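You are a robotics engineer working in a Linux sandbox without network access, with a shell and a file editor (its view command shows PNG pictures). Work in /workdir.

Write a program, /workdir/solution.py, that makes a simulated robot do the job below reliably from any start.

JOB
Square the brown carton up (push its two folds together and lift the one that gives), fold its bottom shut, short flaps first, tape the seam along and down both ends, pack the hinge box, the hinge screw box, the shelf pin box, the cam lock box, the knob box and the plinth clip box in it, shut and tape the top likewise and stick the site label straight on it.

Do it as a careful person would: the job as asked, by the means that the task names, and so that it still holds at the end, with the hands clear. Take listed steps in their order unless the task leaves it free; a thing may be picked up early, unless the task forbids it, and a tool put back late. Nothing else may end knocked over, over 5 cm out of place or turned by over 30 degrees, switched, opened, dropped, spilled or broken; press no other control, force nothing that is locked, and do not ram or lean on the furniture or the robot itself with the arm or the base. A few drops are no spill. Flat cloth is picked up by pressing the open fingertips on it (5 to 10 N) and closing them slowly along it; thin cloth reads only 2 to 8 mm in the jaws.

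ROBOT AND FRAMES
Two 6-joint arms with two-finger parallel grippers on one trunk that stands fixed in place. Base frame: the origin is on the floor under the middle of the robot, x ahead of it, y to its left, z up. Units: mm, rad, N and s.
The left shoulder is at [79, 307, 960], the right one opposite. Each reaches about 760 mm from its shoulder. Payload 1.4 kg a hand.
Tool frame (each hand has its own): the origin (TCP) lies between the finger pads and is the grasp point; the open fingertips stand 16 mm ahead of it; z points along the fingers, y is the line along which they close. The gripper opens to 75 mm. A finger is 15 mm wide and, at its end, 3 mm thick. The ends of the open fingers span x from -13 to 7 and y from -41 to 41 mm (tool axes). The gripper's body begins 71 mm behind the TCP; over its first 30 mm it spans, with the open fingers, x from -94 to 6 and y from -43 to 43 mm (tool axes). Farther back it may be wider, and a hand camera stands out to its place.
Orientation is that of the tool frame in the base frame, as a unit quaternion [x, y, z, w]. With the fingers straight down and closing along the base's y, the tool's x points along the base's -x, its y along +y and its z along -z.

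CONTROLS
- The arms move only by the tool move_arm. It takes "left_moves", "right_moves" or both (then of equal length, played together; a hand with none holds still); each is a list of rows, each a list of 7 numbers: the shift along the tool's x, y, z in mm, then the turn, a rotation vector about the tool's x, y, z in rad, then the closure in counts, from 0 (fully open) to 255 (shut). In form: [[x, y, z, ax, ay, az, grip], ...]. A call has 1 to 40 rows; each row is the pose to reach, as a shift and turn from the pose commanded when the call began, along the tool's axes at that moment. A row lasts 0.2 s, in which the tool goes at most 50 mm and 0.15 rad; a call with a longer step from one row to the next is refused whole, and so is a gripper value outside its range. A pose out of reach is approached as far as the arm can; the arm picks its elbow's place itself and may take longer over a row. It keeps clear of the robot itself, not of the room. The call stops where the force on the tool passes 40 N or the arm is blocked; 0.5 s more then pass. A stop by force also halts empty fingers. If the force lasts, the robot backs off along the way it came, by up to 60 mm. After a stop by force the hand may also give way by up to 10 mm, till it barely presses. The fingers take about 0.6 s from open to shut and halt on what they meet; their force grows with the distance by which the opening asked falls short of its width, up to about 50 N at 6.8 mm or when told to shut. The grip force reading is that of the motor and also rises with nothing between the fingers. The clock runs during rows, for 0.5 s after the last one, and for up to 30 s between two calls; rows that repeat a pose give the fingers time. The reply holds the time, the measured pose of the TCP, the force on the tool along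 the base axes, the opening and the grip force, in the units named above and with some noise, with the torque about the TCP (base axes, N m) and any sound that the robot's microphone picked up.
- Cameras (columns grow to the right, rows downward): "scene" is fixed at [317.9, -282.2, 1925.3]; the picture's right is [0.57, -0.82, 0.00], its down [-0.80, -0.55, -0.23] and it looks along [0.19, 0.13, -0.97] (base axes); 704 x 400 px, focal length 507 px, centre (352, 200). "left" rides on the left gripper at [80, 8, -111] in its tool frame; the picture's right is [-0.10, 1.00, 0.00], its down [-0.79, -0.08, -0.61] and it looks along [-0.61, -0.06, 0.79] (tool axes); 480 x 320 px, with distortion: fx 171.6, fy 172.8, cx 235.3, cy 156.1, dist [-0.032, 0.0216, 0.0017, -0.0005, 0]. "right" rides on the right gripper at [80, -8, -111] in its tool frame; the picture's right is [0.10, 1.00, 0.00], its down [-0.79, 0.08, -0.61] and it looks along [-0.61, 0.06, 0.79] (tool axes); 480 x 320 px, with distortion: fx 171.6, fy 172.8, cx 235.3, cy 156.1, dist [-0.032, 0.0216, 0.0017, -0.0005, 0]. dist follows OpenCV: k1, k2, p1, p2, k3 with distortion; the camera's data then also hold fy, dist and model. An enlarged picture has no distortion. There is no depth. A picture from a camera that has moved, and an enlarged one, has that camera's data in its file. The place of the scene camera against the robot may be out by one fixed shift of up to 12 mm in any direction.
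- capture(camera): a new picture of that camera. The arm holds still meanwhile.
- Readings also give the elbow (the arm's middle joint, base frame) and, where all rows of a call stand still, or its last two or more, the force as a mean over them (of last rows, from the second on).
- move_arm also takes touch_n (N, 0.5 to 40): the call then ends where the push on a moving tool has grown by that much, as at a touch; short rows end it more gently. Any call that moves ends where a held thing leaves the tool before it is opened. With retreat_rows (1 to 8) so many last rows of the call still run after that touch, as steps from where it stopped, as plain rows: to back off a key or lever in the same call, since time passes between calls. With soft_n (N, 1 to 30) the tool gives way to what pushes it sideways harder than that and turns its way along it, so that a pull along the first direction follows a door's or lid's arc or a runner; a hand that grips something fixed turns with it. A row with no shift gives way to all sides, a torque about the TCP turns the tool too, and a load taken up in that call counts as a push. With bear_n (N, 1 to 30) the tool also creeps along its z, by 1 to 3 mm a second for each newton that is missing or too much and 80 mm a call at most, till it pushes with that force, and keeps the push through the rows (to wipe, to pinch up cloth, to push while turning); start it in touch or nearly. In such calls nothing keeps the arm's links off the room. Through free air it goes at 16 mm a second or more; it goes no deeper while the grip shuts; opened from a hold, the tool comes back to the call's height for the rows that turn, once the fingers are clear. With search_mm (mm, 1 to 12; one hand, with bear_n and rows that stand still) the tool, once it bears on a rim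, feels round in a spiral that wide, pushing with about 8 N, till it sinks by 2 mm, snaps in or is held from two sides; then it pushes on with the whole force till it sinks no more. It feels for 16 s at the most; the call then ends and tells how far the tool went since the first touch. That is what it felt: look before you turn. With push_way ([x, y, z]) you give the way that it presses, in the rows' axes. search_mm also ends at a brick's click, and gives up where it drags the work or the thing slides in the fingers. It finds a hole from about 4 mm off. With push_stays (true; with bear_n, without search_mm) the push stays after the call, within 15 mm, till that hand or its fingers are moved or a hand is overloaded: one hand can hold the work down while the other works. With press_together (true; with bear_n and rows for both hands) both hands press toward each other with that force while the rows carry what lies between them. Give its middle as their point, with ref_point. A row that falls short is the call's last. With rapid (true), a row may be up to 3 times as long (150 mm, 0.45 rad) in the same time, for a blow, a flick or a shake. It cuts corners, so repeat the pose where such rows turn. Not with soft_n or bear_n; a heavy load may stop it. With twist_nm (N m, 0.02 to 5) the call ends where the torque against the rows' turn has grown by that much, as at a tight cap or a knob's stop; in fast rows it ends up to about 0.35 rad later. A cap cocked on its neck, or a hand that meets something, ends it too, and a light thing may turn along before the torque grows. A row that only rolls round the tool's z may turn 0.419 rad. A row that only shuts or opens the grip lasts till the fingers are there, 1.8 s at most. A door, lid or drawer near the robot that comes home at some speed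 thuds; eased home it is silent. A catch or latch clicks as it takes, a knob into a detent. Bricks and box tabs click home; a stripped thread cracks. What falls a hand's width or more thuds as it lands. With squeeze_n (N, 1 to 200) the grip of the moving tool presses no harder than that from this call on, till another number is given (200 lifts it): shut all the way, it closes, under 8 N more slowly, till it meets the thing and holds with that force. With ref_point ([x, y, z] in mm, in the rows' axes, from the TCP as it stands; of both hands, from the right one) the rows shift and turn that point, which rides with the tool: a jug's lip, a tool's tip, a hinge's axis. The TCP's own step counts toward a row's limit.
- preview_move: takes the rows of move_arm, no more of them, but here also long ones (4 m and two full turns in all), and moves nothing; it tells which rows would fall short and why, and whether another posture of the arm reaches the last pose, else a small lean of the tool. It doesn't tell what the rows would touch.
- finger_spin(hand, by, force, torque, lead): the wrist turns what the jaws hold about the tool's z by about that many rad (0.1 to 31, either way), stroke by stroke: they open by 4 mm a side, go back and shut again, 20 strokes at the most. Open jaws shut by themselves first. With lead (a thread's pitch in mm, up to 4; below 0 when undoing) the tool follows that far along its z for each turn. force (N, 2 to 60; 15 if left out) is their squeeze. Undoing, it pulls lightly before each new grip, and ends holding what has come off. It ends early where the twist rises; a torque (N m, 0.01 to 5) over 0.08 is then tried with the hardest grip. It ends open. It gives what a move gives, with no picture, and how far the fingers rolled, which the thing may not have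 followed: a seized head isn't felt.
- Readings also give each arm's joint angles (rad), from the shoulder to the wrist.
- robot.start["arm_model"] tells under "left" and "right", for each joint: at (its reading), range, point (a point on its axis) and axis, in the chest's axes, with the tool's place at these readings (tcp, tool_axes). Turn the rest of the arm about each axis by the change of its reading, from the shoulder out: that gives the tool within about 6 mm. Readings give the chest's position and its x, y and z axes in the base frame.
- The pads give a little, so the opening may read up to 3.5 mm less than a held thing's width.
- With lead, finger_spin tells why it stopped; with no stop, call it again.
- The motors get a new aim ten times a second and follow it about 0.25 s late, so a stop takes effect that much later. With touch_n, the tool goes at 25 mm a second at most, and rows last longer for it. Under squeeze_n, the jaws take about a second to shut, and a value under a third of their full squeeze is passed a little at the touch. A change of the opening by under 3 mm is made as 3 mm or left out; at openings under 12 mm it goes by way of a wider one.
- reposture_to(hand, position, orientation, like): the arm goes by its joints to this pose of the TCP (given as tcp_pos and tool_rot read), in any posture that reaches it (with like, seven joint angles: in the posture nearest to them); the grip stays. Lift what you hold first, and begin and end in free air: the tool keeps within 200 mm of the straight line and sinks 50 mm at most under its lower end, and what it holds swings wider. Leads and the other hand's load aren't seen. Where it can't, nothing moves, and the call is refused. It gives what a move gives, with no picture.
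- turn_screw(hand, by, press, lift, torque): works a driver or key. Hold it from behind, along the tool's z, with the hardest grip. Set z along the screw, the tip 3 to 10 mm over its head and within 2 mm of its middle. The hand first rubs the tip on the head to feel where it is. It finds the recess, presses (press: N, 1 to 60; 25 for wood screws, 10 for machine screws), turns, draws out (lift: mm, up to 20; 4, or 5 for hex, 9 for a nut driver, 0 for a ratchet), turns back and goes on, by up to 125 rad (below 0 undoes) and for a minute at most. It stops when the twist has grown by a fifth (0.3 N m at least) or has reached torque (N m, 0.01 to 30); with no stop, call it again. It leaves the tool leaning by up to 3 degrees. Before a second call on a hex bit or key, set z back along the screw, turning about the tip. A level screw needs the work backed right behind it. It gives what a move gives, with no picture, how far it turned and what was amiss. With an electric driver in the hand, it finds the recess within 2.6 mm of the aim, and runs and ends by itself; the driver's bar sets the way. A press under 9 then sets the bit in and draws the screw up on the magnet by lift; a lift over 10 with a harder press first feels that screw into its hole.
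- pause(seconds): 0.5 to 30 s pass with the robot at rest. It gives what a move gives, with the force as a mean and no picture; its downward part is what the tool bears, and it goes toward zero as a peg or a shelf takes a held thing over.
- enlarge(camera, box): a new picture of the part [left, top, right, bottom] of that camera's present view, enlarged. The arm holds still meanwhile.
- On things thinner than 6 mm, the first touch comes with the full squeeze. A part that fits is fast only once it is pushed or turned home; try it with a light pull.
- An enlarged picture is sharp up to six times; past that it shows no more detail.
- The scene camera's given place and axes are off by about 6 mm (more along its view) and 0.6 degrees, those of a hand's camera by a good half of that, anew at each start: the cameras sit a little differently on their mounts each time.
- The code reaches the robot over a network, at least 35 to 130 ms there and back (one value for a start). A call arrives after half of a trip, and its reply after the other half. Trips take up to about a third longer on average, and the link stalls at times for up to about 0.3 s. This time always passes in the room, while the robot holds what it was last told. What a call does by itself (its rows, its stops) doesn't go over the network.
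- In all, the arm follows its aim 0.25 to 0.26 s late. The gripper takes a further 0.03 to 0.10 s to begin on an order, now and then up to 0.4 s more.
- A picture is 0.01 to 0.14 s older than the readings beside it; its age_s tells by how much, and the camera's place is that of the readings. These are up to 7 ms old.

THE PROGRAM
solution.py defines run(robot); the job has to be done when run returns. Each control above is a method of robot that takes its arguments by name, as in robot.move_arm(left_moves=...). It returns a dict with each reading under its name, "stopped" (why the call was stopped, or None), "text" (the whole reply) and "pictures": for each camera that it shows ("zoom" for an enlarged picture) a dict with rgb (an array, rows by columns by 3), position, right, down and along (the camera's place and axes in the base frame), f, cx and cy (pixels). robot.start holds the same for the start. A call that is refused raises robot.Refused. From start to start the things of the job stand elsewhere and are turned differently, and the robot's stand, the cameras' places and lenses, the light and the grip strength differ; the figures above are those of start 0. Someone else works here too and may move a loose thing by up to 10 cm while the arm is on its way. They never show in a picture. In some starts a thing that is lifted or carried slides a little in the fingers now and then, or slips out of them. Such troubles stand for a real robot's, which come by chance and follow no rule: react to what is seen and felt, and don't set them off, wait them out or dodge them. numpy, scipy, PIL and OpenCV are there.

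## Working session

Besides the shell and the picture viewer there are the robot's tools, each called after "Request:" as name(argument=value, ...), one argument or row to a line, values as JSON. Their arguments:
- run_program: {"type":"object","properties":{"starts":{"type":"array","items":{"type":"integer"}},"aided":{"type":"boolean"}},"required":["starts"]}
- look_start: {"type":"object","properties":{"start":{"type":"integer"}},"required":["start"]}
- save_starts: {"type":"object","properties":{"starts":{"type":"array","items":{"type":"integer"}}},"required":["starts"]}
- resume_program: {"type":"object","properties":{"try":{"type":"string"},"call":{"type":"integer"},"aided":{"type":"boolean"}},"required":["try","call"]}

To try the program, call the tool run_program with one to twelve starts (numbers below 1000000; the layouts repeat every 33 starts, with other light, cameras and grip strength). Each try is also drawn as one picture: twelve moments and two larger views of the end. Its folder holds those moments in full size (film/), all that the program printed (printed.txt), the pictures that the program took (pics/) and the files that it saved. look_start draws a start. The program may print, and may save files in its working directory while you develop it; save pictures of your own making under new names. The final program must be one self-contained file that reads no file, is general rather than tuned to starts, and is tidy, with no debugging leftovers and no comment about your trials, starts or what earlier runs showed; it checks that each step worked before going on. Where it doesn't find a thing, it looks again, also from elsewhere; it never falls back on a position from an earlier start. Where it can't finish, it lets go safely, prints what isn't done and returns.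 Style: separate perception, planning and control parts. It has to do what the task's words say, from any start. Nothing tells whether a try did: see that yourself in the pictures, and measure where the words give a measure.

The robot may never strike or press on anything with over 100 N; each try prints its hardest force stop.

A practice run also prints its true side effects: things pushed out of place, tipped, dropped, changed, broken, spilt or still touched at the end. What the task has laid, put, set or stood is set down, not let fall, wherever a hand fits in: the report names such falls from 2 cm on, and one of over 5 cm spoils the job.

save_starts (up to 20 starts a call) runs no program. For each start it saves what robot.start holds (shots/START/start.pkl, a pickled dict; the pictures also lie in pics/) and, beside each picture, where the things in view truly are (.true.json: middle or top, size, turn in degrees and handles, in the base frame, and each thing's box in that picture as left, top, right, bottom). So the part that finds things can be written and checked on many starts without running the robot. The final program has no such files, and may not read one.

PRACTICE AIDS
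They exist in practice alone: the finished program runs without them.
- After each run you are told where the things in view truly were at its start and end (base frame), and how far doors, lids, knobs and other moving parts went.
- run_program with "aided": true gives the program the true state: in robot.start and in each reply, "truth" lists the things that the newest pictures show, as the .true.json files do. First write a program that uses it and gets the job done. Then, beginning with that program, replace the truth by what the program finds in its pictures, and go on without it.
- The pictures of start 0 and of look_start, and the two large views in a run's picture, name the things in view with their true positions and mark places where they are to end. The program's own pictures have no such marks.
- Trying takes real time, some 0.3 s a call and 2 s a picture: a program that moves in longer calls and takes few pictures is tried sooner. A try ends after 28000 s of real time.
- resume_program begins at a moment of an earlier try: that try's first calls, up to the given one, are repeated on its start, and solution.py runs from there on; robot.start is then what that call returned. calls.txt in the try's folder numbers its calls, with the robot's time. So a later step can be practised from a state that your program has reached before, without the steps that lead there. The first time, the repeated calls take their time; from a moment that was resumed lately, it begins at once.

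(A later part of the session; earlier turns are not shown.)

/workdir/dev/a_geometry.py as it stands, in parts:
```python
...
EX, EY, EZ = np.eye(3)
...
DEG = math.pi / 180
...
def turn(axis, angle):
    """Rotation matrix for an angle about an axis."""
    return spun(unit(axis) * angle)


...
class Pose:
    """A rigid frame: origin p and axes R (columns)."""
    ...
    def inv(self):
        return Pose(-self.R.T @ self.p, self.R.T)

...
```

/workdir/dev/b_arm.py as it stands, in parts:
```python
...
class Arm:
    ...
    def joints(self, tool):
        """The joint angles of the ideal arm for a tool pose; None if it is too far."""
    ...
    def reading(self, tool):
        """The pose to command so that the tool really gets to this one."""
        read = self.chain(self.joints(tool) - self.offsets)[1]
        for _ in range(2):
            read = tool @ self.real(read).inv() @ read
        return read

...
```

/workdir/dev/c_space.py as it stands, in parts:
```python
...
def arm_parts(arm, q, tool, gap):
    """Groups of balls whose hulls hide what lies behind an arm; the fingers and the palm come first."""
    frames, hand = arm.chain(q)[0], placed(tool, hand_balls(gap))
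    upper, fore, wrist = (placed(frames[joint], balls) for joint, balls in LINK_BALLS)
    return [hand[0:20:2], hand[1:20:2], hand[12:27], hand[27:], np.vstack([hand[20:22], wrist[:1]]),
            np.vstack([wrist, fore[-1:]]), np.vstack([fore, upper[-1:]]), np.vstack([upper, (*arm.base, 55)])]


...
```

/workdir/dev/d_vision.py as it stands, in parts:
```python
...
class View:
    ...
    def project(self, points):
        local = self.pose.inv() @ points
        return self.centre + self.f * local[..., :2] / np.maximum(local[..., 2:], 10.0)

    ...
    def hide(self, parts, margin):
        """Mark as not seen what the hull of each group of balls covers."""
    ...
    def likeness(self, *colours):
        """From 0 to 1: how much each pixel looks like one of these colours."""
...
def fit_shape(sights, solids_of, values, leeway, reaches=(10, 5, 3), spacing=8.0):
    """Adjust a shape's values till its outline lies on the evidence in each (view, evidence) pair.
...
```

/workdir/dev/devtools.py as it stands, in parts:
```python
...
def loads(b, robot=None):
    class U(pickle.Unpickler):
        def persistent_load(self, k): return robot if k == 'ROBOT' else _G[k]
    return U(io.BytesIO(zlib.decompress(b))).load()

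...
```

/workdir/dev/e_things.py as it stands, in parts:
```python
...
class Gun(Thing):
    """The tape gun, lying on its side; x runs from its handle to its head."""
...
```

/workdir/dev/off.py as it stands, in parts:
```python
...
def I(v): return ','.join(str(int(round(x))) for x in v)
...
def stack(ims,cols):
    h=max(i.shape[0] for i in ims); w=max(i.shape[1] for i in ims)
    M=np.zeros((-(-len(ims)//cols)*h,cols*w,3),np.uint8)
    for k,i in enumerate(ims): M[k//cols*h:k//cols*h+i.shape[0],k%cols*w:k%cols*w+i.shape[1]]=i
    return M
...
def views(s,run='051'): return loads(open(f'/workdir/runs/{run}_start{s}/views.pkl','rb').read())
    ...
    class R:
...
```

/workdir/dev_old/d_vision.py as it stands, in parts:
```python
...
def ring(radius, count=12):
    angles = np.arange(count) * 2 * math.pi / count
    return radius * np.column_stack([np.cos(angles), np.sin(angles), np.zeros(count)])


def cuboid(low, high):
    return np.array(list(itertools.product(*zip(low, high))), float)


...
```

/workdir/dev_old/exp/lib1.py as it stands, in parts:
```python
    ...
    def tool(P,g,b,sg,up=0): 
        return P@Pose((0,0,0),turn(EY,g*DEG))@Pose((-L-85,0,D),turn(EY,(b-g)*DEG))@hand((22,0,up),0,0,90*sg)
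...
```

View /tmp/h.jpg

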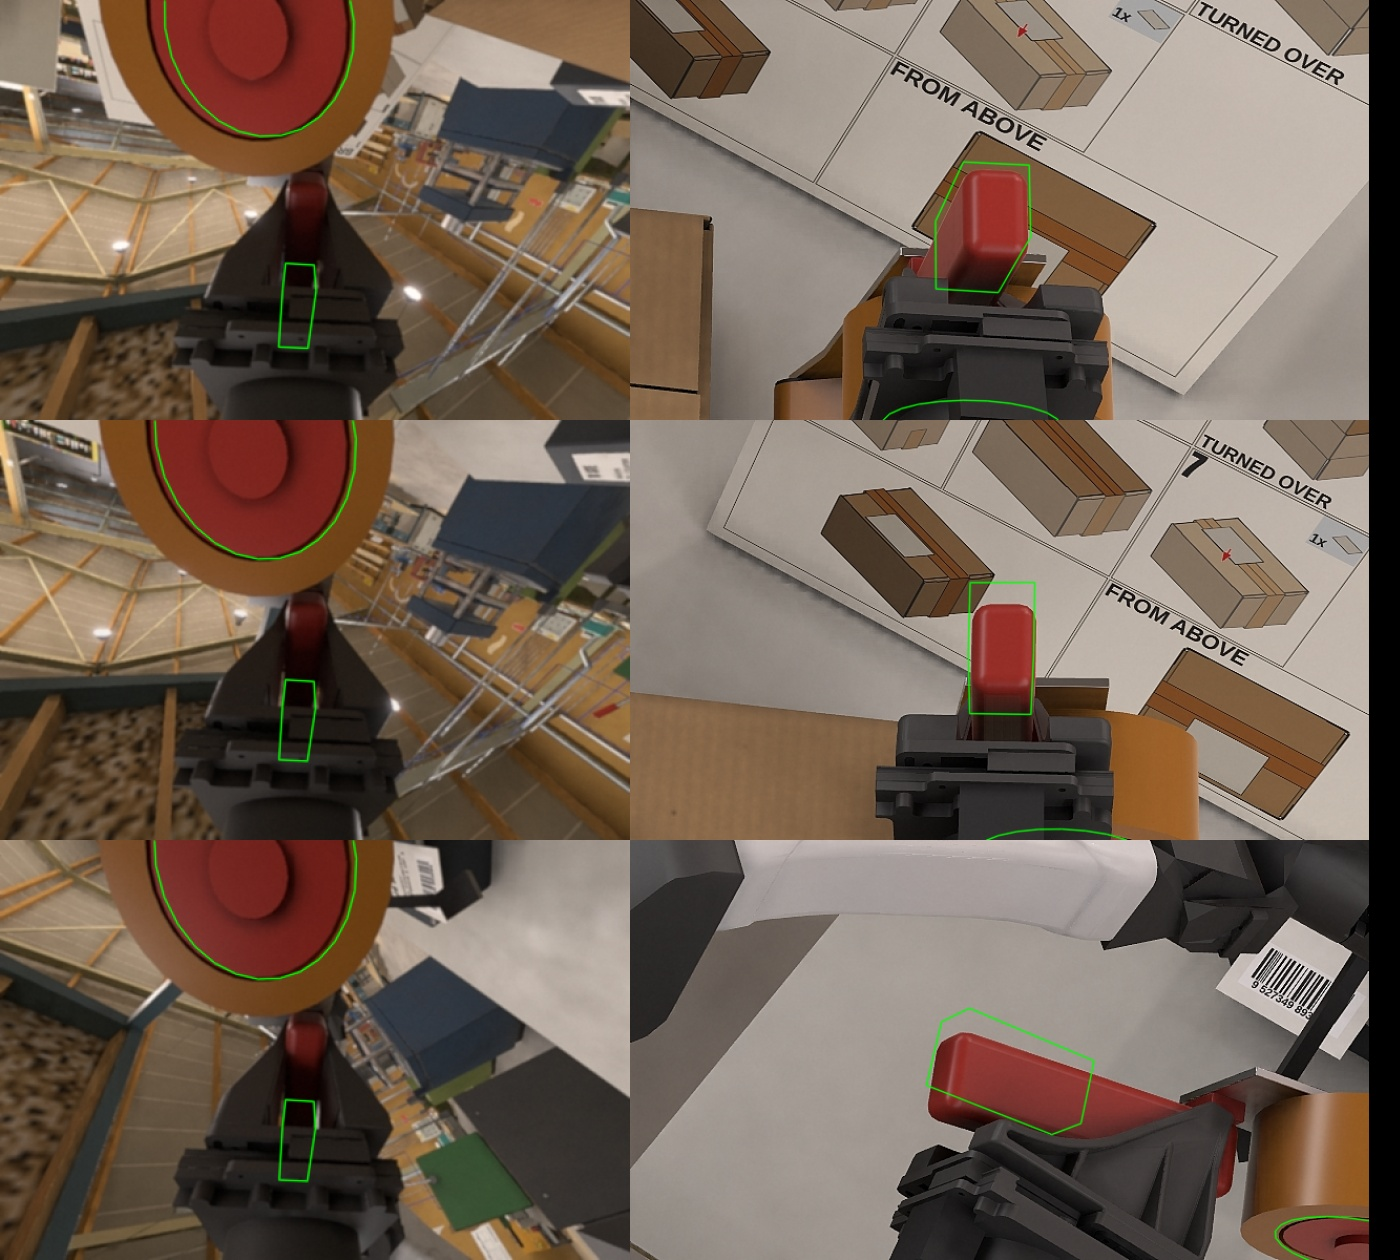

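```bash
cd /workdir; export OMP_NUM_THREADS=1; awk '/^def fit_shape/{p=1} /^def table_colour/{p=0} p' dev/d_vision.py | head -70; awk '/^class Grasp/{p=1} /^class BoxGrasp/{p=0} p' dev/g_moves.py
cat > /tmp/h2.py <<'E'
exec(open('/workdir/dev/off.py').read())
for d in sorted(glob.glob('/workdir/runs/08[15]_start*'))+sorted(glob.glob('/workdir/runs/07[4-9]_start0')):
    fs=sorted(glob.glob(d+'/held_*.pkl'))
    if not fs: continue
    print(d[-11:],end=' ')
    for k,f in enumerate(fs):
        try: views,tool,grasp=loads(open(f,'rb').read())
        except Exception as e: print('x'); continue
        if k==0: g0=grasp
        hub=ring(35.5, 24) + Gun.ROLL + EZ * 26
        c=g0.inv()@hub.mean(0)
        def place(v): return Pose(c+v[:3],turn(EY,v[3]))@Pose(-c)@g0.inv()
        v=views[0]
        fit=fit_shape([(v,v.likeness('scarlet'))],lambda x:[tool@place(x)@hub],np.zeros(4),(10,4,10,0.2),(25,16,10,6,3),3.0)
        h=g0.R@fit.values[:3]
        print(f'| {h[0]:.1f} {h[2]:.1f} {fit.values[3]/DEG:.1f}',end=' ' + ('|' if k%3==2 else ''))
    print()
print(g0.p,g0.R)
E
timeout 500 python3 /tmp/h2.py
```

```text
def fit_shape(sights, solids_of, values, leeway, reaches=(10, 5, 3), spacing=8.0):
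    """Adjust a shape's values till its outline lies on the evidence in each (view, evidence) pair.

    The fit tells the share of the visible outline that agrees, and how well each value is known.
    """
    start = values = np.array(values, float)
    leeway = np.array(leeway, float)
    for reach in reaches:
        solids = solids_of(values)
        marks = [Marks(view, evidence, solids, reach, spacing) for view, evidence in sights]

        def misses(trial):
            corners = np.vstack(solids_of(trial))
            return np.concatenate([mark.misses(corners) for mark in marks])

        missed = misses(values)
        slopes = np.column_stack([misses(values + nudge) - missed for nudge in np.diag(leeway) / 100]) * 100
        step, knowledge = robust_step(slopes, missed, (values - start) / leeway, max(1.0, reach / 4))
        values = values + step * leeway
    agreeing = np.sum(np.abs(misses(values)) < 2.5) / max(sum(len(mark.strong) for mark in marks), 12)
    return Fit(values, agreeing, np.sqrt(np.diag(np.linalg.inv(knowledge))) * leeway)


def robust_step(slopes, misses, strays, tolerance):
    """The step that removes the misses, outliers aside, and keeps the values near their prior."""
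    step = np.zeros(len(strays))
    for widening in (4, 2, 1, 1):
        weights = 0.25 / (1 + ((misses + slopes @ step) / (tolerance * widening)) ** 2)
        knowledge = slopes.T @ (slopes * weights[:, None]) + np.eye(len(step))
        step = -np.linalg.solve(knowledge, slopes.T @ (weights * misses) + strays)
    return step, knowledge
class Grasp(Manoeuvre):
    """Takes a thing from its place, which is the frame, or sets it down there."""

    rise = 70.0

    def grasp(self):
        """The tool's pose in the frame of the thing's place."""
        raise NotImplementedError

    def at(self, up, opening):
        return Step((self.frame @ self.grasp()).moved(EZ * up), opening)

    def outline(self):
        return [self.at(up, self.opening) for up in (self.rise, 0)]


class GunCarry(Grasp):
    """By the handle from behind, to lay the gun down at a goal; if need be twisted, so that the gun turns to fit."""

    choices, rise = dict(pitch=(75, 65, 55, 48, 42), twist=(0, -8, -16, -24, -32, -40, -52)), 55.0

    @property
    def opening(self):
        return min(OPEN, 55 + abs(self.twist) / 2)

    def grasp(self):
        return facing((np.interp(self.pitch, (55, 75), (-54, -62)), Gun.HANDLE_Y, Gun.MIDDLE_HEIGHT), self.twist, self.pitch)

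    def laying(self):
        return self.varied(frame=self.goal, twist=0)

    def outline(self):
        return Grasp.outline(self) + Grasp.outline(self.laying())


class GunTurn(GunCarry):
    """The same from over the roll, for a gun whose handle points away from the robot."""

    choices = dict(pitch=(85, 75, 65, 55, 47), along=(-85, -115), twist=(0, 16, 32, -16, 48))

    def grasp(self):
        return facing((self.along, Gun.HANDLE_Y, Gun.MIDDLE_HEIGHT), 180 + self.twist, self.pitch)


class GunHold(Grasp):
    """By the handle with the hand turned round, as taping needs it."""

    choices, opening = dict(pitch=(105, 112)), 55.0

    def grasp(self):
        return facing((-45, Gun.HANDLE_Y, Gun.MIDDLE_HEIGHT), 180, self.pitch)


/081_start1 | -2.2 -0.0 0.0 | -1.7 -0.4 -0.3 | -1.5 1.0 -2.2 || -2.1 -0.5 -0.3 | -1.2 0.3 0.1 | -1.3 1.3 -1.8 |
081_start10 | -1.4 0.2 0.8 | -1.4 0.8 0.9 | -0.8 1.8 -1.9 || -0.8 -1.1 1.0 | -0.6 -0.6 1.1 | 0.0 1.3 -2.1 |
081_start12 | -0.2 2.0 -0.4 | 1.0 2.5 1.5 | -0.6 2.9 0.6 || -0.4 1.4 0.5 | -2.5 1.7 0.2 | -3.0 1.2 0.9 || -0.7 2.0 0.1 | -1.3 2.0 0.8 | -0.9 4.0 0.7 || -1.1 3.7 -0.3 
081_start13 | -2.0 1.8 0.5 | -1.6 0.9 0.8 | -1.0 3.1 -2.9 |
081_start14 | -1.8 3.1 -0.4 | 0.5 4.0 -0.9 | 0.6 3.6 -1.3 || -0.8 4.2 -0.8 | -0.8 4.5 -1.5 | -0.7 4.1 -1.4 |
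/081_start6 | -1.1 1.1 0.3 | -0.7 1.4 0.9 | -0.4 2.7 -1.9 || 1.5 -0.2 0.1 | 2.0 0.4 0.7 | 2.5 2.3 -1.5 |
/081_start7 | -2.7 -2.5 -0.3 | -0.9 -2.1 -0.3 | -0.4 0.7 -2.4 || -0.8 -1.1 -0.4 | 0.0 0.1 -0.3 | -0.1 1.9 -2.3 |
085_start12 | -1.1 2.2 0.9 | -1.1 2.7 0.5 | -0.9 2.7 -0.8 || 0.8 1.1 0.7 | 0.6 0.8 0.2 | 0.8 1.9 0.1 |
085_start13 | 0.3 1.5 -0.1 | 0.4 1.8 0.1 | 0.4 3.6 -2.5 || -0.1 2.2 0.0 | -0.3 2.7 0.3 | -0.2 3.9 -1.7 |
085_start15 | -1.0 1.4 0.0 | -0.9 1.3 0.0 | -1.0 2.2 -1.0 || -1.6 0.5 -0.2 | -1.8 1.0 -0.7 | -1.9 1.6 -1.8 |
085_start16 | -0.7 -0.9 0.2 | -0.7 -0.9 0.5 | -0.4 0.1 -2.0 || -1.4 0.5 0.2 | -1.6 0.1 0.0 | -1.5 0.8 -0.9 |
085_start17 | 2.7 -7.0 -4.7 | 2.7 -7.0 -5.3 | 2.5 -4.0 -6.6 || -0.9 4.5 0.2 | -1.1 4.4 0.2 | -1.2 5.9 -0.6 || 0.0 4.6 -0.2 | 0.2 4.8 -0.1 | -0.3 6.3 -0.1 || 1.3 5.4 -0.2 | 0.9 5.1 -0.5 | 1.0 6.6 -0.6 || 2.1 3.2 -0.1 | 2.3 3.2 0.1 | 2.2 5.4 -1.2 |
085_start18 | -0.9 0.7 0.4 | -0.7 0.8 0.2 | -1.2 3.0 -2.4 || -1.3 1.0 0.6 | -1.9 0.4 -0.3 | -2.2 3.5 -2.1 |
085_start19 | -0.9 -1.8 -0.9 | -1.1 -2.0 -0.3 | -0.9 -0.2 -2.0 || 0.4 -1.2 -0.8 | 0.1 -0.6 -0.1 | 0.3 0.8 -1.1 |
085_start35 | -1.2 -2.5 0.5 | -0.8 -2.7 0.2 | -0.7 -1.0 -1.8 || 2.5 -10.4 -4.4 | 2.4 -10.0 -4.8 | 2.3 -7.3 -5.4 |
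/079_start0 | -1.3 -0.3 -0.4 | 1.5 -0.4 -0.1 | 1.5 1.2 -1.9 |
[-45. -20.  30.] [[ 1.  -0.   0.3]
 [-0.  -1.  -0. ]
 [ 0.3  0.  -1. ]]
```

```bash
cd /workdir; export OMP_NUM_THREADS=1; awk '/^class Marks/{p=1} /^def fit_shape/{p=0} p' dev/d_vision.py; grep -n -A12 "def hide" dev/d_vision.py
cat > /tmp/h3.py <<'E'
exec(open('/workdir/dev/off.py').read())
for d in sorted(glob.glob('/workdir/runs/08[15]_start*')):
    fs=sorted(glob.glob(d+'/held_*.pkl'))
    if not fs: continue
    n,job=loads(open(d+'/cp_08.pkl' if os.path.exists(d+'/cp_08.pkl') else sorted(glob.glob(d+'/cp_*'))[0],'rb').read()); arm=job.rig.right.arm
    print(d[-11:],end=' ')
    for k,f in enumerate(fs):
        views,tool,grasp=loads(open(f,'rb').read())
        if k==0: g0=grasp
        v=views[1]; v.hidden[:]=0
        v.hide(arm_parts(arm,arm.joints(arm.reading(tool))+arm.offsets,tool,22),6)
        red=ring(35.5, 24) + Gun.ROLL + EZ * 26, cuboid((-156, -31, 18), (-100, -9, 45))
        def place(v): return Pose(v[:3],turn(EY,v[3]))@g0.inv()
        fit=fit_shape([(v,v.likeness('scarlet')) for v in views],lambda x:[tool@place(x)@p for p in red],np.zeros(4),(8,2,6,0.2),(25,16,10,6,3),3.0)
        r=g0@place(fit.values)@Gun.ROLLER-Gun.ROLLER
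        print(f'| {-fit.values[2]:.1f} {fit.values[3]/DEG:.1f}d r{r[2]:.0f} a{fit.agreement:.1f}',end=' ' + ('|' if k%3==2 else ''))
    print()
E
timeout 500 python3 /tmp/h3.py
```

```text
class Marks:
    """Points along the outline of convex solids, and where the evidence ends near each of them."""

    def __init__(self, view, evidence, solids, reach, spacing):
        self.view = view
        corners = np.vstack(solids)
        pixels, cover = view.project(corners), np.zeros_like(view.hidden)
        ends, shares, first = [(0, 1)], [0.5], 0
        for solid in solids:
            own = pixels[first:first + len(solid)]
            fill_hull(cover, own)
            hull = cv2.convexHull(own.astype(np.float32), returnPoints=False)[:, 0] + first
            for a, b in zip(hull, np.roll(hull, -1)):
                length = np.linalg.norm(pixels[b] - pixels[a]) * view.mm_per_pixel(corners[a])
                count = min(round(length / spacing), 60)
                ends += [(a, b)] * count
                shares += [(k + 0.5) / count for k in range(count)]
            first += len(solid)
        self.ends, self.shares = np.array(ends), np.array(shares)[:, None]
        points = self.points(corners)
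        along = pixels[self.ends[:, 1]] - pixels[self.ends[:, 0]]
        normals = along[:, ::-1] * (1, -1) / (np.linalg.norm(along, axis=1, keepdims=True) + 1e-9)
        marks, scale = view.project(points), view.mm_per_pixel(points)[:, None]
        offsets = np.arange(-reach - 4, reach + 4.1, 0.5)
        lines = marks[:, None] + (normals / scale)[:, None] * offsets[:, None]
        covered = sample(view.hidden, lines, 1.0) > 0.1
        keep = (sample(cover, (marks + 2.5 * normals)[None])[0] < 0.5) & (scale[:, 0] * view.f[0] > 40)
        keep &= ~covered[:, np.abs(offsets) <= 3].any(1) & (np.arange(len(keep)) > 0)
        falls = -ndimage.gaussian_filter1d(sample(evidence, lines), 2.5, axis=1, order=1) * 6.3
        falls[ndimage.maximum_filter1d(covered, 9, axis=1)] = 0
        peaks = falls * (falls == ndimage.maximum_filter1d(falls, 5, axis=1))
        best = np.argmax(peaks * (1 - 0.5 * np.abs(offsets) / (reach + 2)), axis=1)[keep]
        crest = np.maximum(falls[keep] - 0.7 * falls[keep, best, None], 1e-9) * (np.abs(offsets - offsets[best, None]) < 3)
        self.ends, self.shares, self.normals = self.ends[keep], self.shares[keep], (normals * scale)[keep]
        self.found = np.sum(lines[keep] * crest[..., None], 1) / crest.sum(1, keepdims=True)
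        self.strong = falls[keep, best] > 0.25

    def points(self, corners):
        return corners[self.ends[:, 0]] * (1 - self.shares) + corners[self.ends[:, 1]] * self.shares

    def misses(self, corners):
        """How many millimetres the outline of these corners lies outside each clear edge."""
        return np.sum((self.view.project(self.points(corners)) - self.found) * self.normals, 1)[self.strong]


Fit = collections.namedtuple("Fit", "values agreement spread")


47:    def hide(self, parts, margin):
48-        """Mark as not seen what the hull of each group of balls covers."""
49-        for balls in parts:
50-            ahead = balls[(self.pose.inv() @ balls[:, :3])[:, 2] > balls[:, 3]]
51-            rims = [Pose.aimed(ball[:3], ball[:3] - self.pose.p, self.pose.R[:, 0]) @ ring(ball[3] + margin)
52-                    for ball in ahead]
53-            if rims:
54-                fill_hull(self.hidden, self.project(np.vstack(rims)))
55-
56-    @functools.cached_property
57-    def tone(self):
58-        """Redness, blueness and lightness against the table."""
59-        logs = np.log((cv2.GaussianBlur(self.rgb.astype(np.float32), (0, 0), 0.7) + 8) / (self.white + 8))
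/081_start1 | -1.2 2.0d r5 a0.8 | -1.5 1.3d r2 a0.9 | -0.9 2.5d r7 a0.9 || -1.0 1.7d r4 a0.8 | 0.0 1.5d r5 a0.9 | -0.2 2.1d r7 a0.9 |
081_start10 | -0.7 1.1d r3 a0.9 | -0.3 1.1d r3 a0.9 | -1.6 1.7d r4 a0.9 || -2.5 1.4d r2 a1.0 | -2.4 1.5d r2 a0.9 | -2.6 2.3d r5 a0.9 |
081_start12 | -0.8 2.3d r7 a0.8 | -0.1 2.0d r7 a0.9 | 0.2 2.2d r7 a0.9 || -1.0 2.2d r6 a1.0 | -0.5 2.3d r6 a0.9 | -0.8 2.2d r6 a0.8 || -0.9 2.5d r7 a1.0 | -1.0 2.6d r7 a0.8 | 1.7 2.1d r8 a0.9 || 1.3 2.1d r8 a0.8 
081_start13 | 1.5 2.0d r8 a0.8 | 0.6 1.1d r4 a0.8 | -0.5 0.0d r-1 a1.0 |
081_start14 | 2.3 1.1d r5 a0.8 | 2.9 0.7d r6 a0.7 | 0.9 2.9d r11 a0.6 || 2.5 1.8d r8 a0.8 | 3.8 0.8d r6 a0.8 | 2.1 2.9d r11 a0.6 |
/081_start6 | 1.8 0.0d r2 a1.0 | 2.6 -0.5d r1 a0.9 | 2.2 2.0d r9 a0.8 || -0.4 0.2d r1 a1.0 | 0.2 -0.2d r0 a1.0 | -0.6 1.9d r6 a0.8 |
/081_start7 | -4.2 2.3d r3 a0.8 | -3.7 1.8d r2 a0.8 | -5.3 0.1d r-6 a0.9 || -3.7 2.5d r4 a0.8 | -2.3 2.1d r5 a0.9 | -4.0 0.2d r-4 a0.9 |
085_start12 | -1.4 1.1d r2 a0.8 | 0.3 2.1d r7 a0.9 | -0.3 0.1d r-1 a1.0 || -2.7 1.1d r1 a0.9 | -1.9 2.0d r5 a0.9 | -2.1 0.6d r-0 a1.0 |
085_start13 | 0.7 1.5d r6 a0.8 | 1.5 1.8d r7 a0.8 | -0.3 -0.0d r-1 a1.0 || 0.9 2.0d r8 a0.8 | 1.2 1.8d r7 a0.8 | -0.4 0.4d r1 a1.0 |
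085_start15 | -1.0 2.8d r8 a0.9 | -1.1 2.3d r6 a0.8 | -2.5 0.9d r-0 a1.0 || -1.2 1.9d r5 a0.8 | -0.6 2.0d r5 a0.8 | -1.7 0.5d r-0 a1.0 |
085_start16 | -4.9 1.2d r-1 a0.8 | -3.5 2.1d r3 a0.9 | -6.3 0.4d r-5 a1.0 || -2.9 1.5d r2 a0.9 | -2.5 2.1d r4 a1.0 | -4.3 0.3d r-4 a1.0 |
085_start17 | 1.4 -6.3d r-18 a1.0 | 1.9 -6.6d r-19 a1.0 | 1.9 -7.3d r-21 a1.0 || 4.2 0.9d r7 a0.9 | 4.4 0.5d r6 a1.0 | 4.1 -0.4d r3 a1.0 || 4.3 0.3d r6 a0.9 | 4.8 0.5d r7 a1.0 | 4.7 -0.5d r3 a1.0 || 4.9 0.3d r6 a0.9 | 5.2 0.0d r6 a1.0 | 5.2 -0.6d r4 a1.0 || 2.7 0.2d r4 a0.9 | 2.8 0.3d r4 a1.0 | 2.4 -0.6d r1 a1.0 |
085_start18 | -1.8 1.7d r3 a0.8 | -2.6 2.8d r6 a1.0 | -1.0 -0.7d r-4 a1.0 || -1.5 1.9d r4 a0.8 | -2.7 2.9d r6 a1.0 | -0.3 -0.6d r-4 a1.0 |
085_start19 | -4.1 1.2d r-1 a0.9 | -3.5 0.6d r-2 a1.0 | -2.8 2.8d r6 a0.9 || -2.7 0.7d r-0 a0.9 | -2.0 0.4d r-1 a1.0 | -2.0 2.2d r5 a0.9 |
085_start35 | -2.9 0.9d r-0 a0.8 | -2.3 0.8d r-0 a1.0 | -3.8 0.0d r-4 a1.0 || -1.6 -6.6d r-22 a1.0 | -1.4 -6.1d r-21 a1.0 | -2.7 -6.6d r-24 a1.0 |
```

```bash
cd /workdir; export OMP_NUM_THREADS=1; 
cat > /tmp/h4.py <<'E'
exec(open('/workdir/dev/off.py').read())
ims=[]
for d,k in (('081_start7',3),('085_start18',3),('085_start35',3)):
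    fs=sorted(glob.glob(f'/workdir/runs/{d}/held_*.pkl'))[k:k+3]
    for j,f in enumerate(fs):
        views,tool,grasp=loads(open(f,'rb').read())
        if j==0: g0=grasp
        v=views[0]; im=v.rgb[...,::-1].copy()
        p=v.project(tool@g0.inv()@(ring(35.5, 24) + Gun.ROLL + EZ * 26))
        for q in p: cv2.circle(im,tuple(int(round(x)) for x in q),1,(0,255,0),-1)
        W,H=v.size; ims.append(cv2.resize(im[:int(H*0.62),int(W*0.13):int(W*0.68)],(500,376),interpolation=cv2.INTER_AREA))
print(v.size)
cv2.imwrite('/tmp/h.jpg',stack(ims,3))
E
python3 /tmp/h4.py
```

```text
[480. 320.]
```

View /tmp/h.jpg

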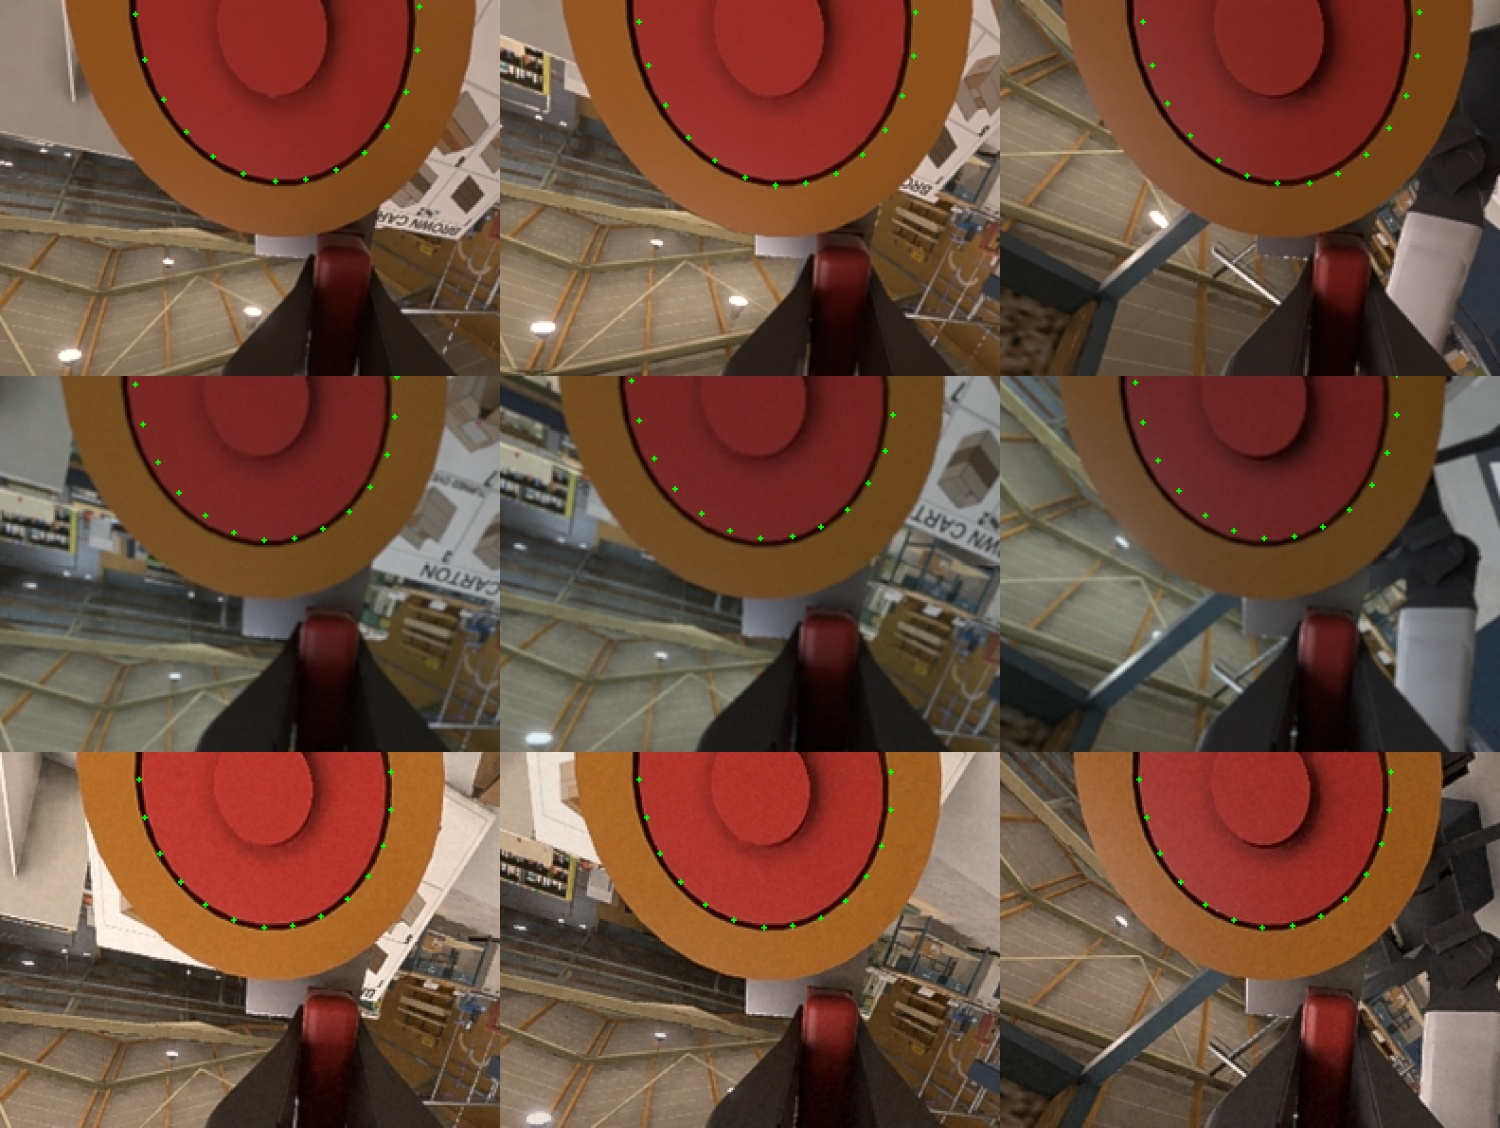

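```bash
cd /workdir; export OMP_NUM_THREADS=1; sed -n 1,110p dev/d_vision.py
cat > /tmp/h2.py <<'E'
exec(open('/workdir/dev/off.py').read())
for d in sorted(glob.glob('/workdir/runs/08[15]_start*')):
    fs=sorted(glob.glob(d+'/held_*.pkl'))
    if not fs: continue
    n,job=loads(open(d+'/cp_08.pkl' if os.path.exists(d+'/cp_08.pkl') else sorted(glob.glob(d+'/cp_*'))[0],'rb').read())
    print(d[-11:],end=' ')
    for k,f in enumerate(fs):
        views,tool,grasp=loads(open(f,'rb').read())
        if k==0: g0=grasp
        hub=g0.inv()@(ring(35.5, 24) + Gun.ROLL + EZ * 26)
        c=hub.mean(0); out=c*(1,0,1)/np.linalg.norm(c*(1,0,1))
        def slide(v): return Pose(np.zeros(3),turn(EY,v[2]))@Pose(out*v[0]+EY*v[1])
        v=views[0]; v.pose=job.eyes.seats['right']
        red=v.rgb[...,0].astype('f4')+1
        ev=v.likeness('scarlet')*red/ndimage.maximum_filter(red,15)
        fit=fit_shape([(v,ev)],lambda x:[slide(x)@hub],np.zeros(3),(10,4,0.2),(25,16,10,6),3.0)
        fit=fit_shape([(v,red/ndimage.maximum_filter(red,15))],lambda x:[slide(x)@hub],fit.values,(10,4,0.2),(4,3),3.0)
        r=g0@slide(fit.values)@g0.inv()@Gun.ROLLER-Gun.ROLLER
        print(f'| {r[0]:.1f} {r[2]:.1f} a{fit.agreement:.1f}',end=' ' + ('|' if k%3==2 else ''))
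    print()
E
timeout 500 python3 /tmp/h2.py
```

```text
# ======================================================================================
# Perception: pictures, colours and the fitting of shapes to them
# ======================================================================================

class View:
    """A picture with its camera; white is the colour that the table has in it."""

    def __init__(self, picture, camera="scene", read=None):
        self.camera, self.read = camera, read
        self.rgb = np.ascontiguousarray(picture["rgb"], np.uint8)
        axes = np.column_stack([picture["right"], picture["down"], picture["along"]])
        self.pose = self.told = Pose(picture["position"], Rotation.from_matrix(axes).as_matrix())
        self.f = vec(picture["f"], picture.get("fy", picture["f"]))
        self.centre = vec(picture["cx"], picture["cy"]) - 0.5
        self.size = vec(self.rgb.shape[1], self.rgb.shape[0])
        self.white = vec(150, 150, 150)
        self.hidden = np.zeros(self.rgb.shape[:2], np.float32)

    def project(self, points):
        local = self.pose.inv() @ points
        return self.centre + self.f * local[..., :2] / np.maximum(local[..., 2:], 10.0)

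    def mm_per_pixel(self, points):
        return np.maximum((points - self.pose.p) @ self.pose.R[:, 2], 10.0) / self.f[0]

    def sees(self, point):
        return (self.pose.inv() @ point)[2] > 60 and sample(self.hidden, [[self.project(point)]], 1.0)[0, 0] < 0.5

    def rays(self, pixels):
        flat = (np.asarray(pixels, float) - self.centre) / self.f
        return np.concatenate([flat, np.ones(flat.shape[:-1] + (1,))], -1) @ self.pose.R.T

    def at_height(self, pixels, z):
        rays = self.rays(pixels)
        return self.pose.p + rays * (z - self.pose.p[2]) / rays[..., 2:]

    def box_round(self, points):
        """The part of the picture, in its own proportions, that holds these points."""
        pixels = self.project(np.asarray(points, float))
        low, high = np.clip(pixels.min(0), 0, self.size), np.clip(pixels.max(0), 0, self.size)
        half = self.size / 2 * float(np.clip(((high - low) / self.size).max(), 1 / 6, 1))
        middle = np.clip((low + high) / 2, half, self.size - half)
        return np.concatenate([middle - half, middle + half]).round()

    def hide(self, parts, margin):
        """Mark as not seen what the hull of each group of balls covers."""
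        for balls in parts:
            ahead = balls[(self.pose.inv() @ balls[:, :3])[:, 2] > balls[:, 3]]
            rims = [Pose.aimed(ball[:3], ball[:3] - self.pose.p, self.pose.R[:, 0]) @ ring(ball[3] + margin)
                    for ball in ahead]
            if rims:
                fill_hull(self.hidden, self.project(np.vstack(rims)))

    def tone(self):
        """Redness, blueness and lightness against the table."""
        logs = np.log((cv2.GaussianBlur(self.rgb.astype(np.float32), (0, 0), 0.7) + 8) / (self.white + 8))
        return logs[..., 0] - logs[..., 1], logs[..., 2] - logs[..., 1], logs[..., 1]

    def likeness(self, *colours):
        """From 0 to 1: how much each pixel looks like one of these colours."""
        red, blue, light = self.tone
        found = []
        for colour in colours:
            grey = ramp(np.hypot(red, blue), 0.2, 0.1)
            if colour == "black":
                found.append(grey * ramp(light, -0.5, -0.9))
            elif colour == "white":
                found.append(grey * ramp(light, 0.0, 0.25))
            else:
                against = (red + 1j * blue) / complex(*COLOURS[colour])
                found.append(ramp(against.real, 0.25, 0.75) * ramp(against.real, 1.9, 1.5)
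                             * ramp(np.abs(np.angle(against)), 0.4, 0.2))
        return np.max(found, 0).astype(np.float32)


COLOURS = {"brown": (0.19, -0.26), "blue": (-0.2, 0.34), "red": (0.69, -0.06), "yellow": (0.165, -0.83),
           "green": (-0.245, -0.235), "orange": (0.54, -0.44), "amber": (0.385, -0.67), "scarlet": (0.94, -0.08)}


def ramp(values, none, full):
    return np.clip((values - none) / (full - none), 0, 1)


def fill_hull(image, pixels, value=1.0):
    corners = np.clip(np.round(pixels * 8), -1e5, 1e5).astype(np.int32)
    cv2.fillConvexPoly(image, cv2.convexHull(corners), value, shift=3)


def sample(image, pixels, outside=0.0):
    """The image's values at a table of pixel places."""
    pixels = np.asarray(pixels, np.float32)
    return cv2.remap(image, pixels[..., 0], pixels[..., 1], cv2.INTER_LINEAR, borderValue=outside)


def plane_grid(frame, half, step):
    """Points of a frame's xy plane: rows follow y and columns x."""
    x, y = np.meshgrid(*(np.arange(-round(h / step), round(h / step) + 1) * step for h in half))
    return frame @ np.stack([x, y, np.zeros_like(x)], -1)


def layers(solids):
    """Convex solids cut into a few level layers: the height of each, and the outlines in it."""
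    clouds = [np.vstack([(solid[:, None] * share + solid * (1 - share)).reshape(-1, 3) for share in (0, 0.2, 0.4)])
              for solid in solids]
    low, high = np.vstack(solids)[:, 2].min() - 0.1, np.vstack(solids)[:, 2].max() + 0.1
    bounds = np.linspace(low, high, 1 + int(np.clip((high - low) / 12, 1, 6)))
    for bottom, top in zip(bounds, bounds[1:]):
/081_start1 | 0.0 -8.0 a1.0 | -0.1 -7.8 a1.0 | 0.3 -5.8 a1.0 || 0.7 -7.5 a1.0 | 0.5 -7.5 a1.0 | 0.9 -5.3 a1.0 |
081_start10 | -6.4 -9.3 a1.0 | -6.6 -9.2 a1.0 | -6.1 -6.6 a1.0 || -6.1 -12.8 a1.0 | -6.3 -13.0 a1.0 | -5.5 -8.7 a1.0 |
081_start12 | -4.2 -4.9 a1.0 | -2.7 -2.8 a1.0 | -4.5 -3.1 a1.0 || -5.2 -7.2 a1.0 | -6.4 -4.9 a1.0 | -6.5 -4.8 a1.0 || -5.2 -4.2 a1.0 | -5.3 -4.2 a1.0 | -4.5 0.5 a1.0 || -4.7 0.4 a1.0 
081_start13 | 2.3 -2.1 a1.0 | 2.2 -2.1 a1.0 | 2.7 1.5 a1.0 |
081_start14 | 0.6 1.0 a1.0 | 0.5 1.1 a1.0 | 0.5 1.5 a1.0 || -0.2 3.7 a1.0 | -0.3 3.7 a1.0 | -0.3 3.6 a1.0 |
/081_start6 | -0.6 -4.9 a1.0 | -0.7 -4.7 a1.0 | -0.2 -1.3 a1.0 || 1.7 -8.9 a1.0 | 1.6 -8.8 a1.0 | 2.7 -1.9 a1.0 |
/081_start7 | -2.4 -18.8 a1.0 | -2.5 -18.7 a1.0 | -1.6 -13.9 a1.0 || -0.8 -14.6 a1.0 | -1.0 -14.7 a1.0 | -0.3 -10.8 a1.0 |
085_start12 | -4.8 -3.7 a1.0 | -5.0 -3.6 a1.0 | -4.7 -1.7 a1.0 || -3.6 -8.0 a1.0 | -3.8 -8.1 a1.0 | -3.2 -4.9 a1.0 |
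085_start13 | 4.1 -1.8 a1.0 | 4.0 -1.7 a1.0 | 4.6 2.7 a1.0 || 3.9 -0.5 a1.0 | 3.8 -0.5 a1.0 | 4.4 4.4 a1.0 |
085_start15 | 3.3 -4.0 a1.0 | 3.2 -3.9 a1.0 | 3.7 -0.5 a1.0 || 2.3 -4.4 a1.0 | 2.2 -4.3 a1.0 | 2.6 -1.4 a1.0 |
085_start16 | 1.1 -8.7 a1.0 | 1.0 -8.5 a1.0 | 1.8 -3.7 a1.0 || 1.2 -4.9 a1.0 | 1.0 -5.0 a1.0 | 1.6 -1.5 a1.0 |
085_start17 | -5.7 -28.7 a1.0 | -5.8 -28.8 a1.0 | -5.0 -25.3 a1.0 || -4.2 -1.1 a1.0 | -4.2 -1.1 a1.0 | -3.6 7.5 a1.0 || -2.9 -0.8 a1.0 | -3.0 -0.7 a1.0 | -2.4 8.1 a1.0 || -1.8 0.7 a1.0 | -1.9 0.8 a1.0 | -1.5 9.2 a1.0 || -1.3 -5.4 a1.0 | -1.4 -5.3 a1.0 | -0.3 8.4 a1.0 |
085_start18 | 2.2 -10.3 a1.0 | 2.1 -9.9 a1.0 | 2.7 -5.3 a1.0 || 1.9 -8.9 a1.0 | 1.8 -8.7 a1.0 | 2.3 -4.6 a1.0 |
085_start19 | 0.4 -10.3 a1.0 | 0.3 -10.1 a1.0 | 1.1 -5.6 a1.0 || 1.9 -7.3 a1.0 | 1.8 -7.3 a1.0 | 2.3 -3.8 a1.0 |
085_start35 | -3.4 -19.7 a1.0 | -3.5 -19.6 a1.0 | -2.2 -13.6 a1.0 || -4.9 -38.8 a1.0 | -5.1 -38.8 a1.0 | -3.4 -32.9 a1.0 |
```

```bash
cd /workdir; export OMP_NUM_THREADS=1; 
cat > /tmp/h5.py <<'E'
exec(open('/workdir/dev/off.py').read())
for d,ks in (('085_start17',(4,5,13,14)),('081_start7',(4,5))):
    fs=sorted(glob.glob(f'/workdir/runs/{d}/held_*.pkl'))
    for k in ks:
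        views,tool,grasp=loads(open(fs[k],'rb').read())
        im=views[0].rgb.astype(float)
        row=im[20:25,:,0].mean(0); col=im[:,190:196,0].mean(1)
        def ridge(a,lo,hi):
            i=lo+np.argmin(a[lo:hi]); w=np.maximum(0,0.8*min(a[i-7],a[i+7])-a[i-6:i+7]); return round((w*np.arange(i-6,i+7)).sum()/w.sum(),1), I(a[i-5:i+6])
        print(d,k,*ridge(row,100,130),'|',*ridge(row,255,290),'|',*ridge(col,92,120))
E
python3 /tmp/h5.py
```

```text
085_start17 4 113.7 123,121,110,79,43,33,60,96,119,126,127 | 265.2 119,118,111,88,57,40,48,79,106,114,114 | 105.6 127,126,117,87,49,44,79,112,122,122,122
085_start17 5 113.8 119,118,109,80,43,28,55,93,116,122,122 | 265.3 111,110,105,87,58,40,44,70,96,104,105 | 105.6 117,115,106,80,50,44,73,104,113,113,112
085_start17 13 115.8 141,141,130,96,54,37,65,108,136,145,146 | 265.6 141,139,125,88,50,45,79,116,130,132,133 | 99.0 146,146,140,115,74,50,73,112,137,140,139
085_start17 14 115.9 120,119,112,84,46,28,51,89,116,123,123 | 265.6 114,112,101,73,43,37,63,93,105,106,106 | 99.0 116,116,112,92,62,44,61,90,111,114,113
081_start7 4 nan 159,160,163,167,149,141,146,148,148,148,149 | 276.6 147,147,143,82,42,37,69,127,139,137,138 | 93.8 156,156,151,108,53,41,77,131,151,150,149
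081_start7 5 132.5 130,130,129,128,127,126,122,68,24,24,60 | 276.7 121,121,119,72,37,31,53,104,118,116,117 | 93.8 127,126,123,88,44,35,64,109,124,123,122/tmp/h5.py:9: RuntimeWarning: invalid value encountered in scalar divide
  i=lo+np.argmin(a[lo:hi]); w=np.maximum(0,0.8*min(a[i-7],a[i+7])-a[i-6:i+7]); return round((w*np.arange(i-6,i+7)).sum()/w.sum(),1), I(a[i-5:i+6])
```

```bash
cd /workdir; export OMP_NUM_THREADS=1; 
sed -i 's/v=views\[0\]; v.pose/v=views[0]; v.hidden[:]=0; v.pose/' /tmp/h2.py; sed -i '/fit.values,(10,4,0.2),(4,3),3.0)/d; s/(25,16,10,6),3.0)/(25,16,10,6,3),3.0)/' /tmp/h2.py; timeout 500 python3 /tmp/h2.py; sed -i "s/ev=v.likeness('scarlet')\*red.*/ev=v.likeness('scarlet')/" /tmp/h2.py;  timeout 500 python3 /tmp/h2.py | tail -5
```

```text
/081_start1 | 0.2 -2.6 a1.0 | 0.1 -2.5 a1.0 | 0.1 -2.6 a1.0 || 0.8 -2.0 a1.0 | 0.7 -1.9 a1.0 | 0.7 -1.9 a1.0 |
081_start10 | -6.3 -4.1 a1.0 | -6.4 -4.0 a1.0 | -6.4 -4.4 a1.0 || -5.8 -7.5 a1.0 | -6.0 -7.6 a1.0 | -6.0 -7.4 a1.0 |
081_start12 | -4.1 0.8 a1.0 | -2.7 2.4 a1.0 | -4.5 2.6 a1.0 || -5.0 -1.3 a1.0 | -6.3 1.0 a1.0 | -6.4 1.0 a1.0 || -5.1 1.7 a1.0 | -5.2 1.6 a1.0 | -4.6 6.0 a1.0 || -4.7 6.2 a1.0 
081_start13 | 2.4 3.2 a1.0 | 2.3 3.1 a1.0 | 2.2 2.4 a1.0 |
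081_start14 | 0.5 5.7 a1.0 | 0.4 6.0 a1.0 | 0.4 5.6 a1.0 || -0.3 8.4 a1.0 | -0.4 8.5 a1.0 | -0.4 8.1 a1.0 |
/081_start6 | -0.5 0.7 a1.0 | -0.6 0.7 a1.0 | -0.6 0.5 a1.0 || 1.9 -3.1 a1.0 | 1.8 -3.1 a1.0 | 1.8 -3.5 a1.0 |
/081_start7 | -2.1 -13.6 a1.0 | -2.2 -13.7 a1.0 | -2.2 -13.3 a1.0 || -0.5 -9.2 a1.0 | -0.7 -9.4 a1.0 | -0.7 -9.3 a1.0 |
085_start12 | -4.8 2.0 a1.0 | -4.9 2.2 a1.0 | -4.9 2.1 a1.0 || -3.5 -2.4 a1.0 | -3.6 -2.3 a1.0 | -3.5 -2.3 a1.0 |
085_start13 | 4.2 3.5 a1.0 | 4.0 3.6 a1.0 | 4.0 2.8 a1.0 || 4.0 4.8 a1.0 | 3.8 5.0 a1.0 | 3.8 4.1 a1.0 |
085_start15 | 3.4 1.4 a1.0 | 3.3 1.4 a1.0 | 3.2 1.0 a1.0 || 2.4 0.9 a1.0 | 2.3 1.2 a1.0 | 2.3 1.0 a1.0 |
085_start16 | 1.3 -3.7 a1.0 | 1.2 -3.4 a1.0 | 1.1 -4.1 a1.0 || 1.2 0.1 a1.0 | 1.1 0.0 a1.0 | 1.0 -0.5 a1.0 |
085_start17 | -5.0 -23.1 a1.0 | -5.0 -22.9 a1.0 | -4.9 -22.7 a1.0 || -4.1 4.7 a1.0 | -4.1 4.8 a1.0 | -4.1 4.6 a1.0 || -2.8 4.9 a1.0 | -2.9 4.9 a1.0 | -2.9 4.8 a1.0 || -1.8 6.2 a1.0 | -1.9 6.6 a1.0 | -1.9 6.5 a1.0 || -1.1 0.3 a1.0 | -1.2 0.5 a1.0 | -1.2 0.5 a1.0 |
085_start18 | 2.3 -4.2 a1.0 | 2.2 -3.8 a1.0 | 2.2 -3.7 a1.0 || 1.9 -3.0 a1.0 | 1.9 -2.5 a1.0 | 1.9 -2.6 a1.0 |
085_start19 | 0.6 -5.5 a1.0 | 0.6 -5.3 a1.0 | 0.5 -6.3 a1.0 || 2.0 -2.7 a1.0 | 1.9 -2.6 a1.0 | 1.8 -3.5 a1.0 |
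085_start35 | -2.9 -14.5 a1.0 | -3.1 -14.5 a1.0 | -3.1 -14.7 a1.0 || -4.1 -33.2 a1.0 | -4.1 -33.0 a1.0 | -4.1 -33.0 a1.0 |
085_start16 | 1.2 0.7 a1.0 | 1.1 0.9 a1.0 | 1.3 1.8 a1.0 || 1.1 4.6 a1.0 | 0.9 4.2 a1.0 | 0.9 5.1 a1.0 |
085_start17 | -4.6 -20.3 a1.0 | -4.6 -20.1 a1.0 | -4.5 -19.6 a1.0 || -4.1 7.9 a1.0 | -4.0 8.1 a1.0 | -4.0 8.2 a1.0 || -2.8 8.0 a1.0 | -2.9 8.0 a1.0 | -2.8 8.8 a1.0 || -1.9 9.2 a1.0 | -1.9 10.0 a1.0 | -1.8 10.4 a1.0 || -1.1 3.3 a1.0 | -1.1 3.7 a1.0 | -1.1 4.3 a1.0 |
085_start18 | 2.3 -0.7 a1.0 | 2.2 -0.3 a1.0 | 2.2 -0.0 a1.0 || 1.9 0.3 a1.0 | 1.8 0.9 a1.0 | 1.9 1.4 a1.0 |
085_start19 | 0.6 0.0 a1.0 | 0.5 -0.1 a1.0 | 0.8 1.5 a1.0 || 1.9 2.0 a1.0 | 1.7 2.5 a1.0 | 2.1 4.8 a1.0 |
085_start35 | -2.9 -10.8 a1.0 | -2.9 -10.8 a1.0 | -2.6 -9.0 a1.0 || -3.6 -29.2 a1.0 | -3.6 -28.6 a1.0 | -3.4 -27.6 a1.0 |
```

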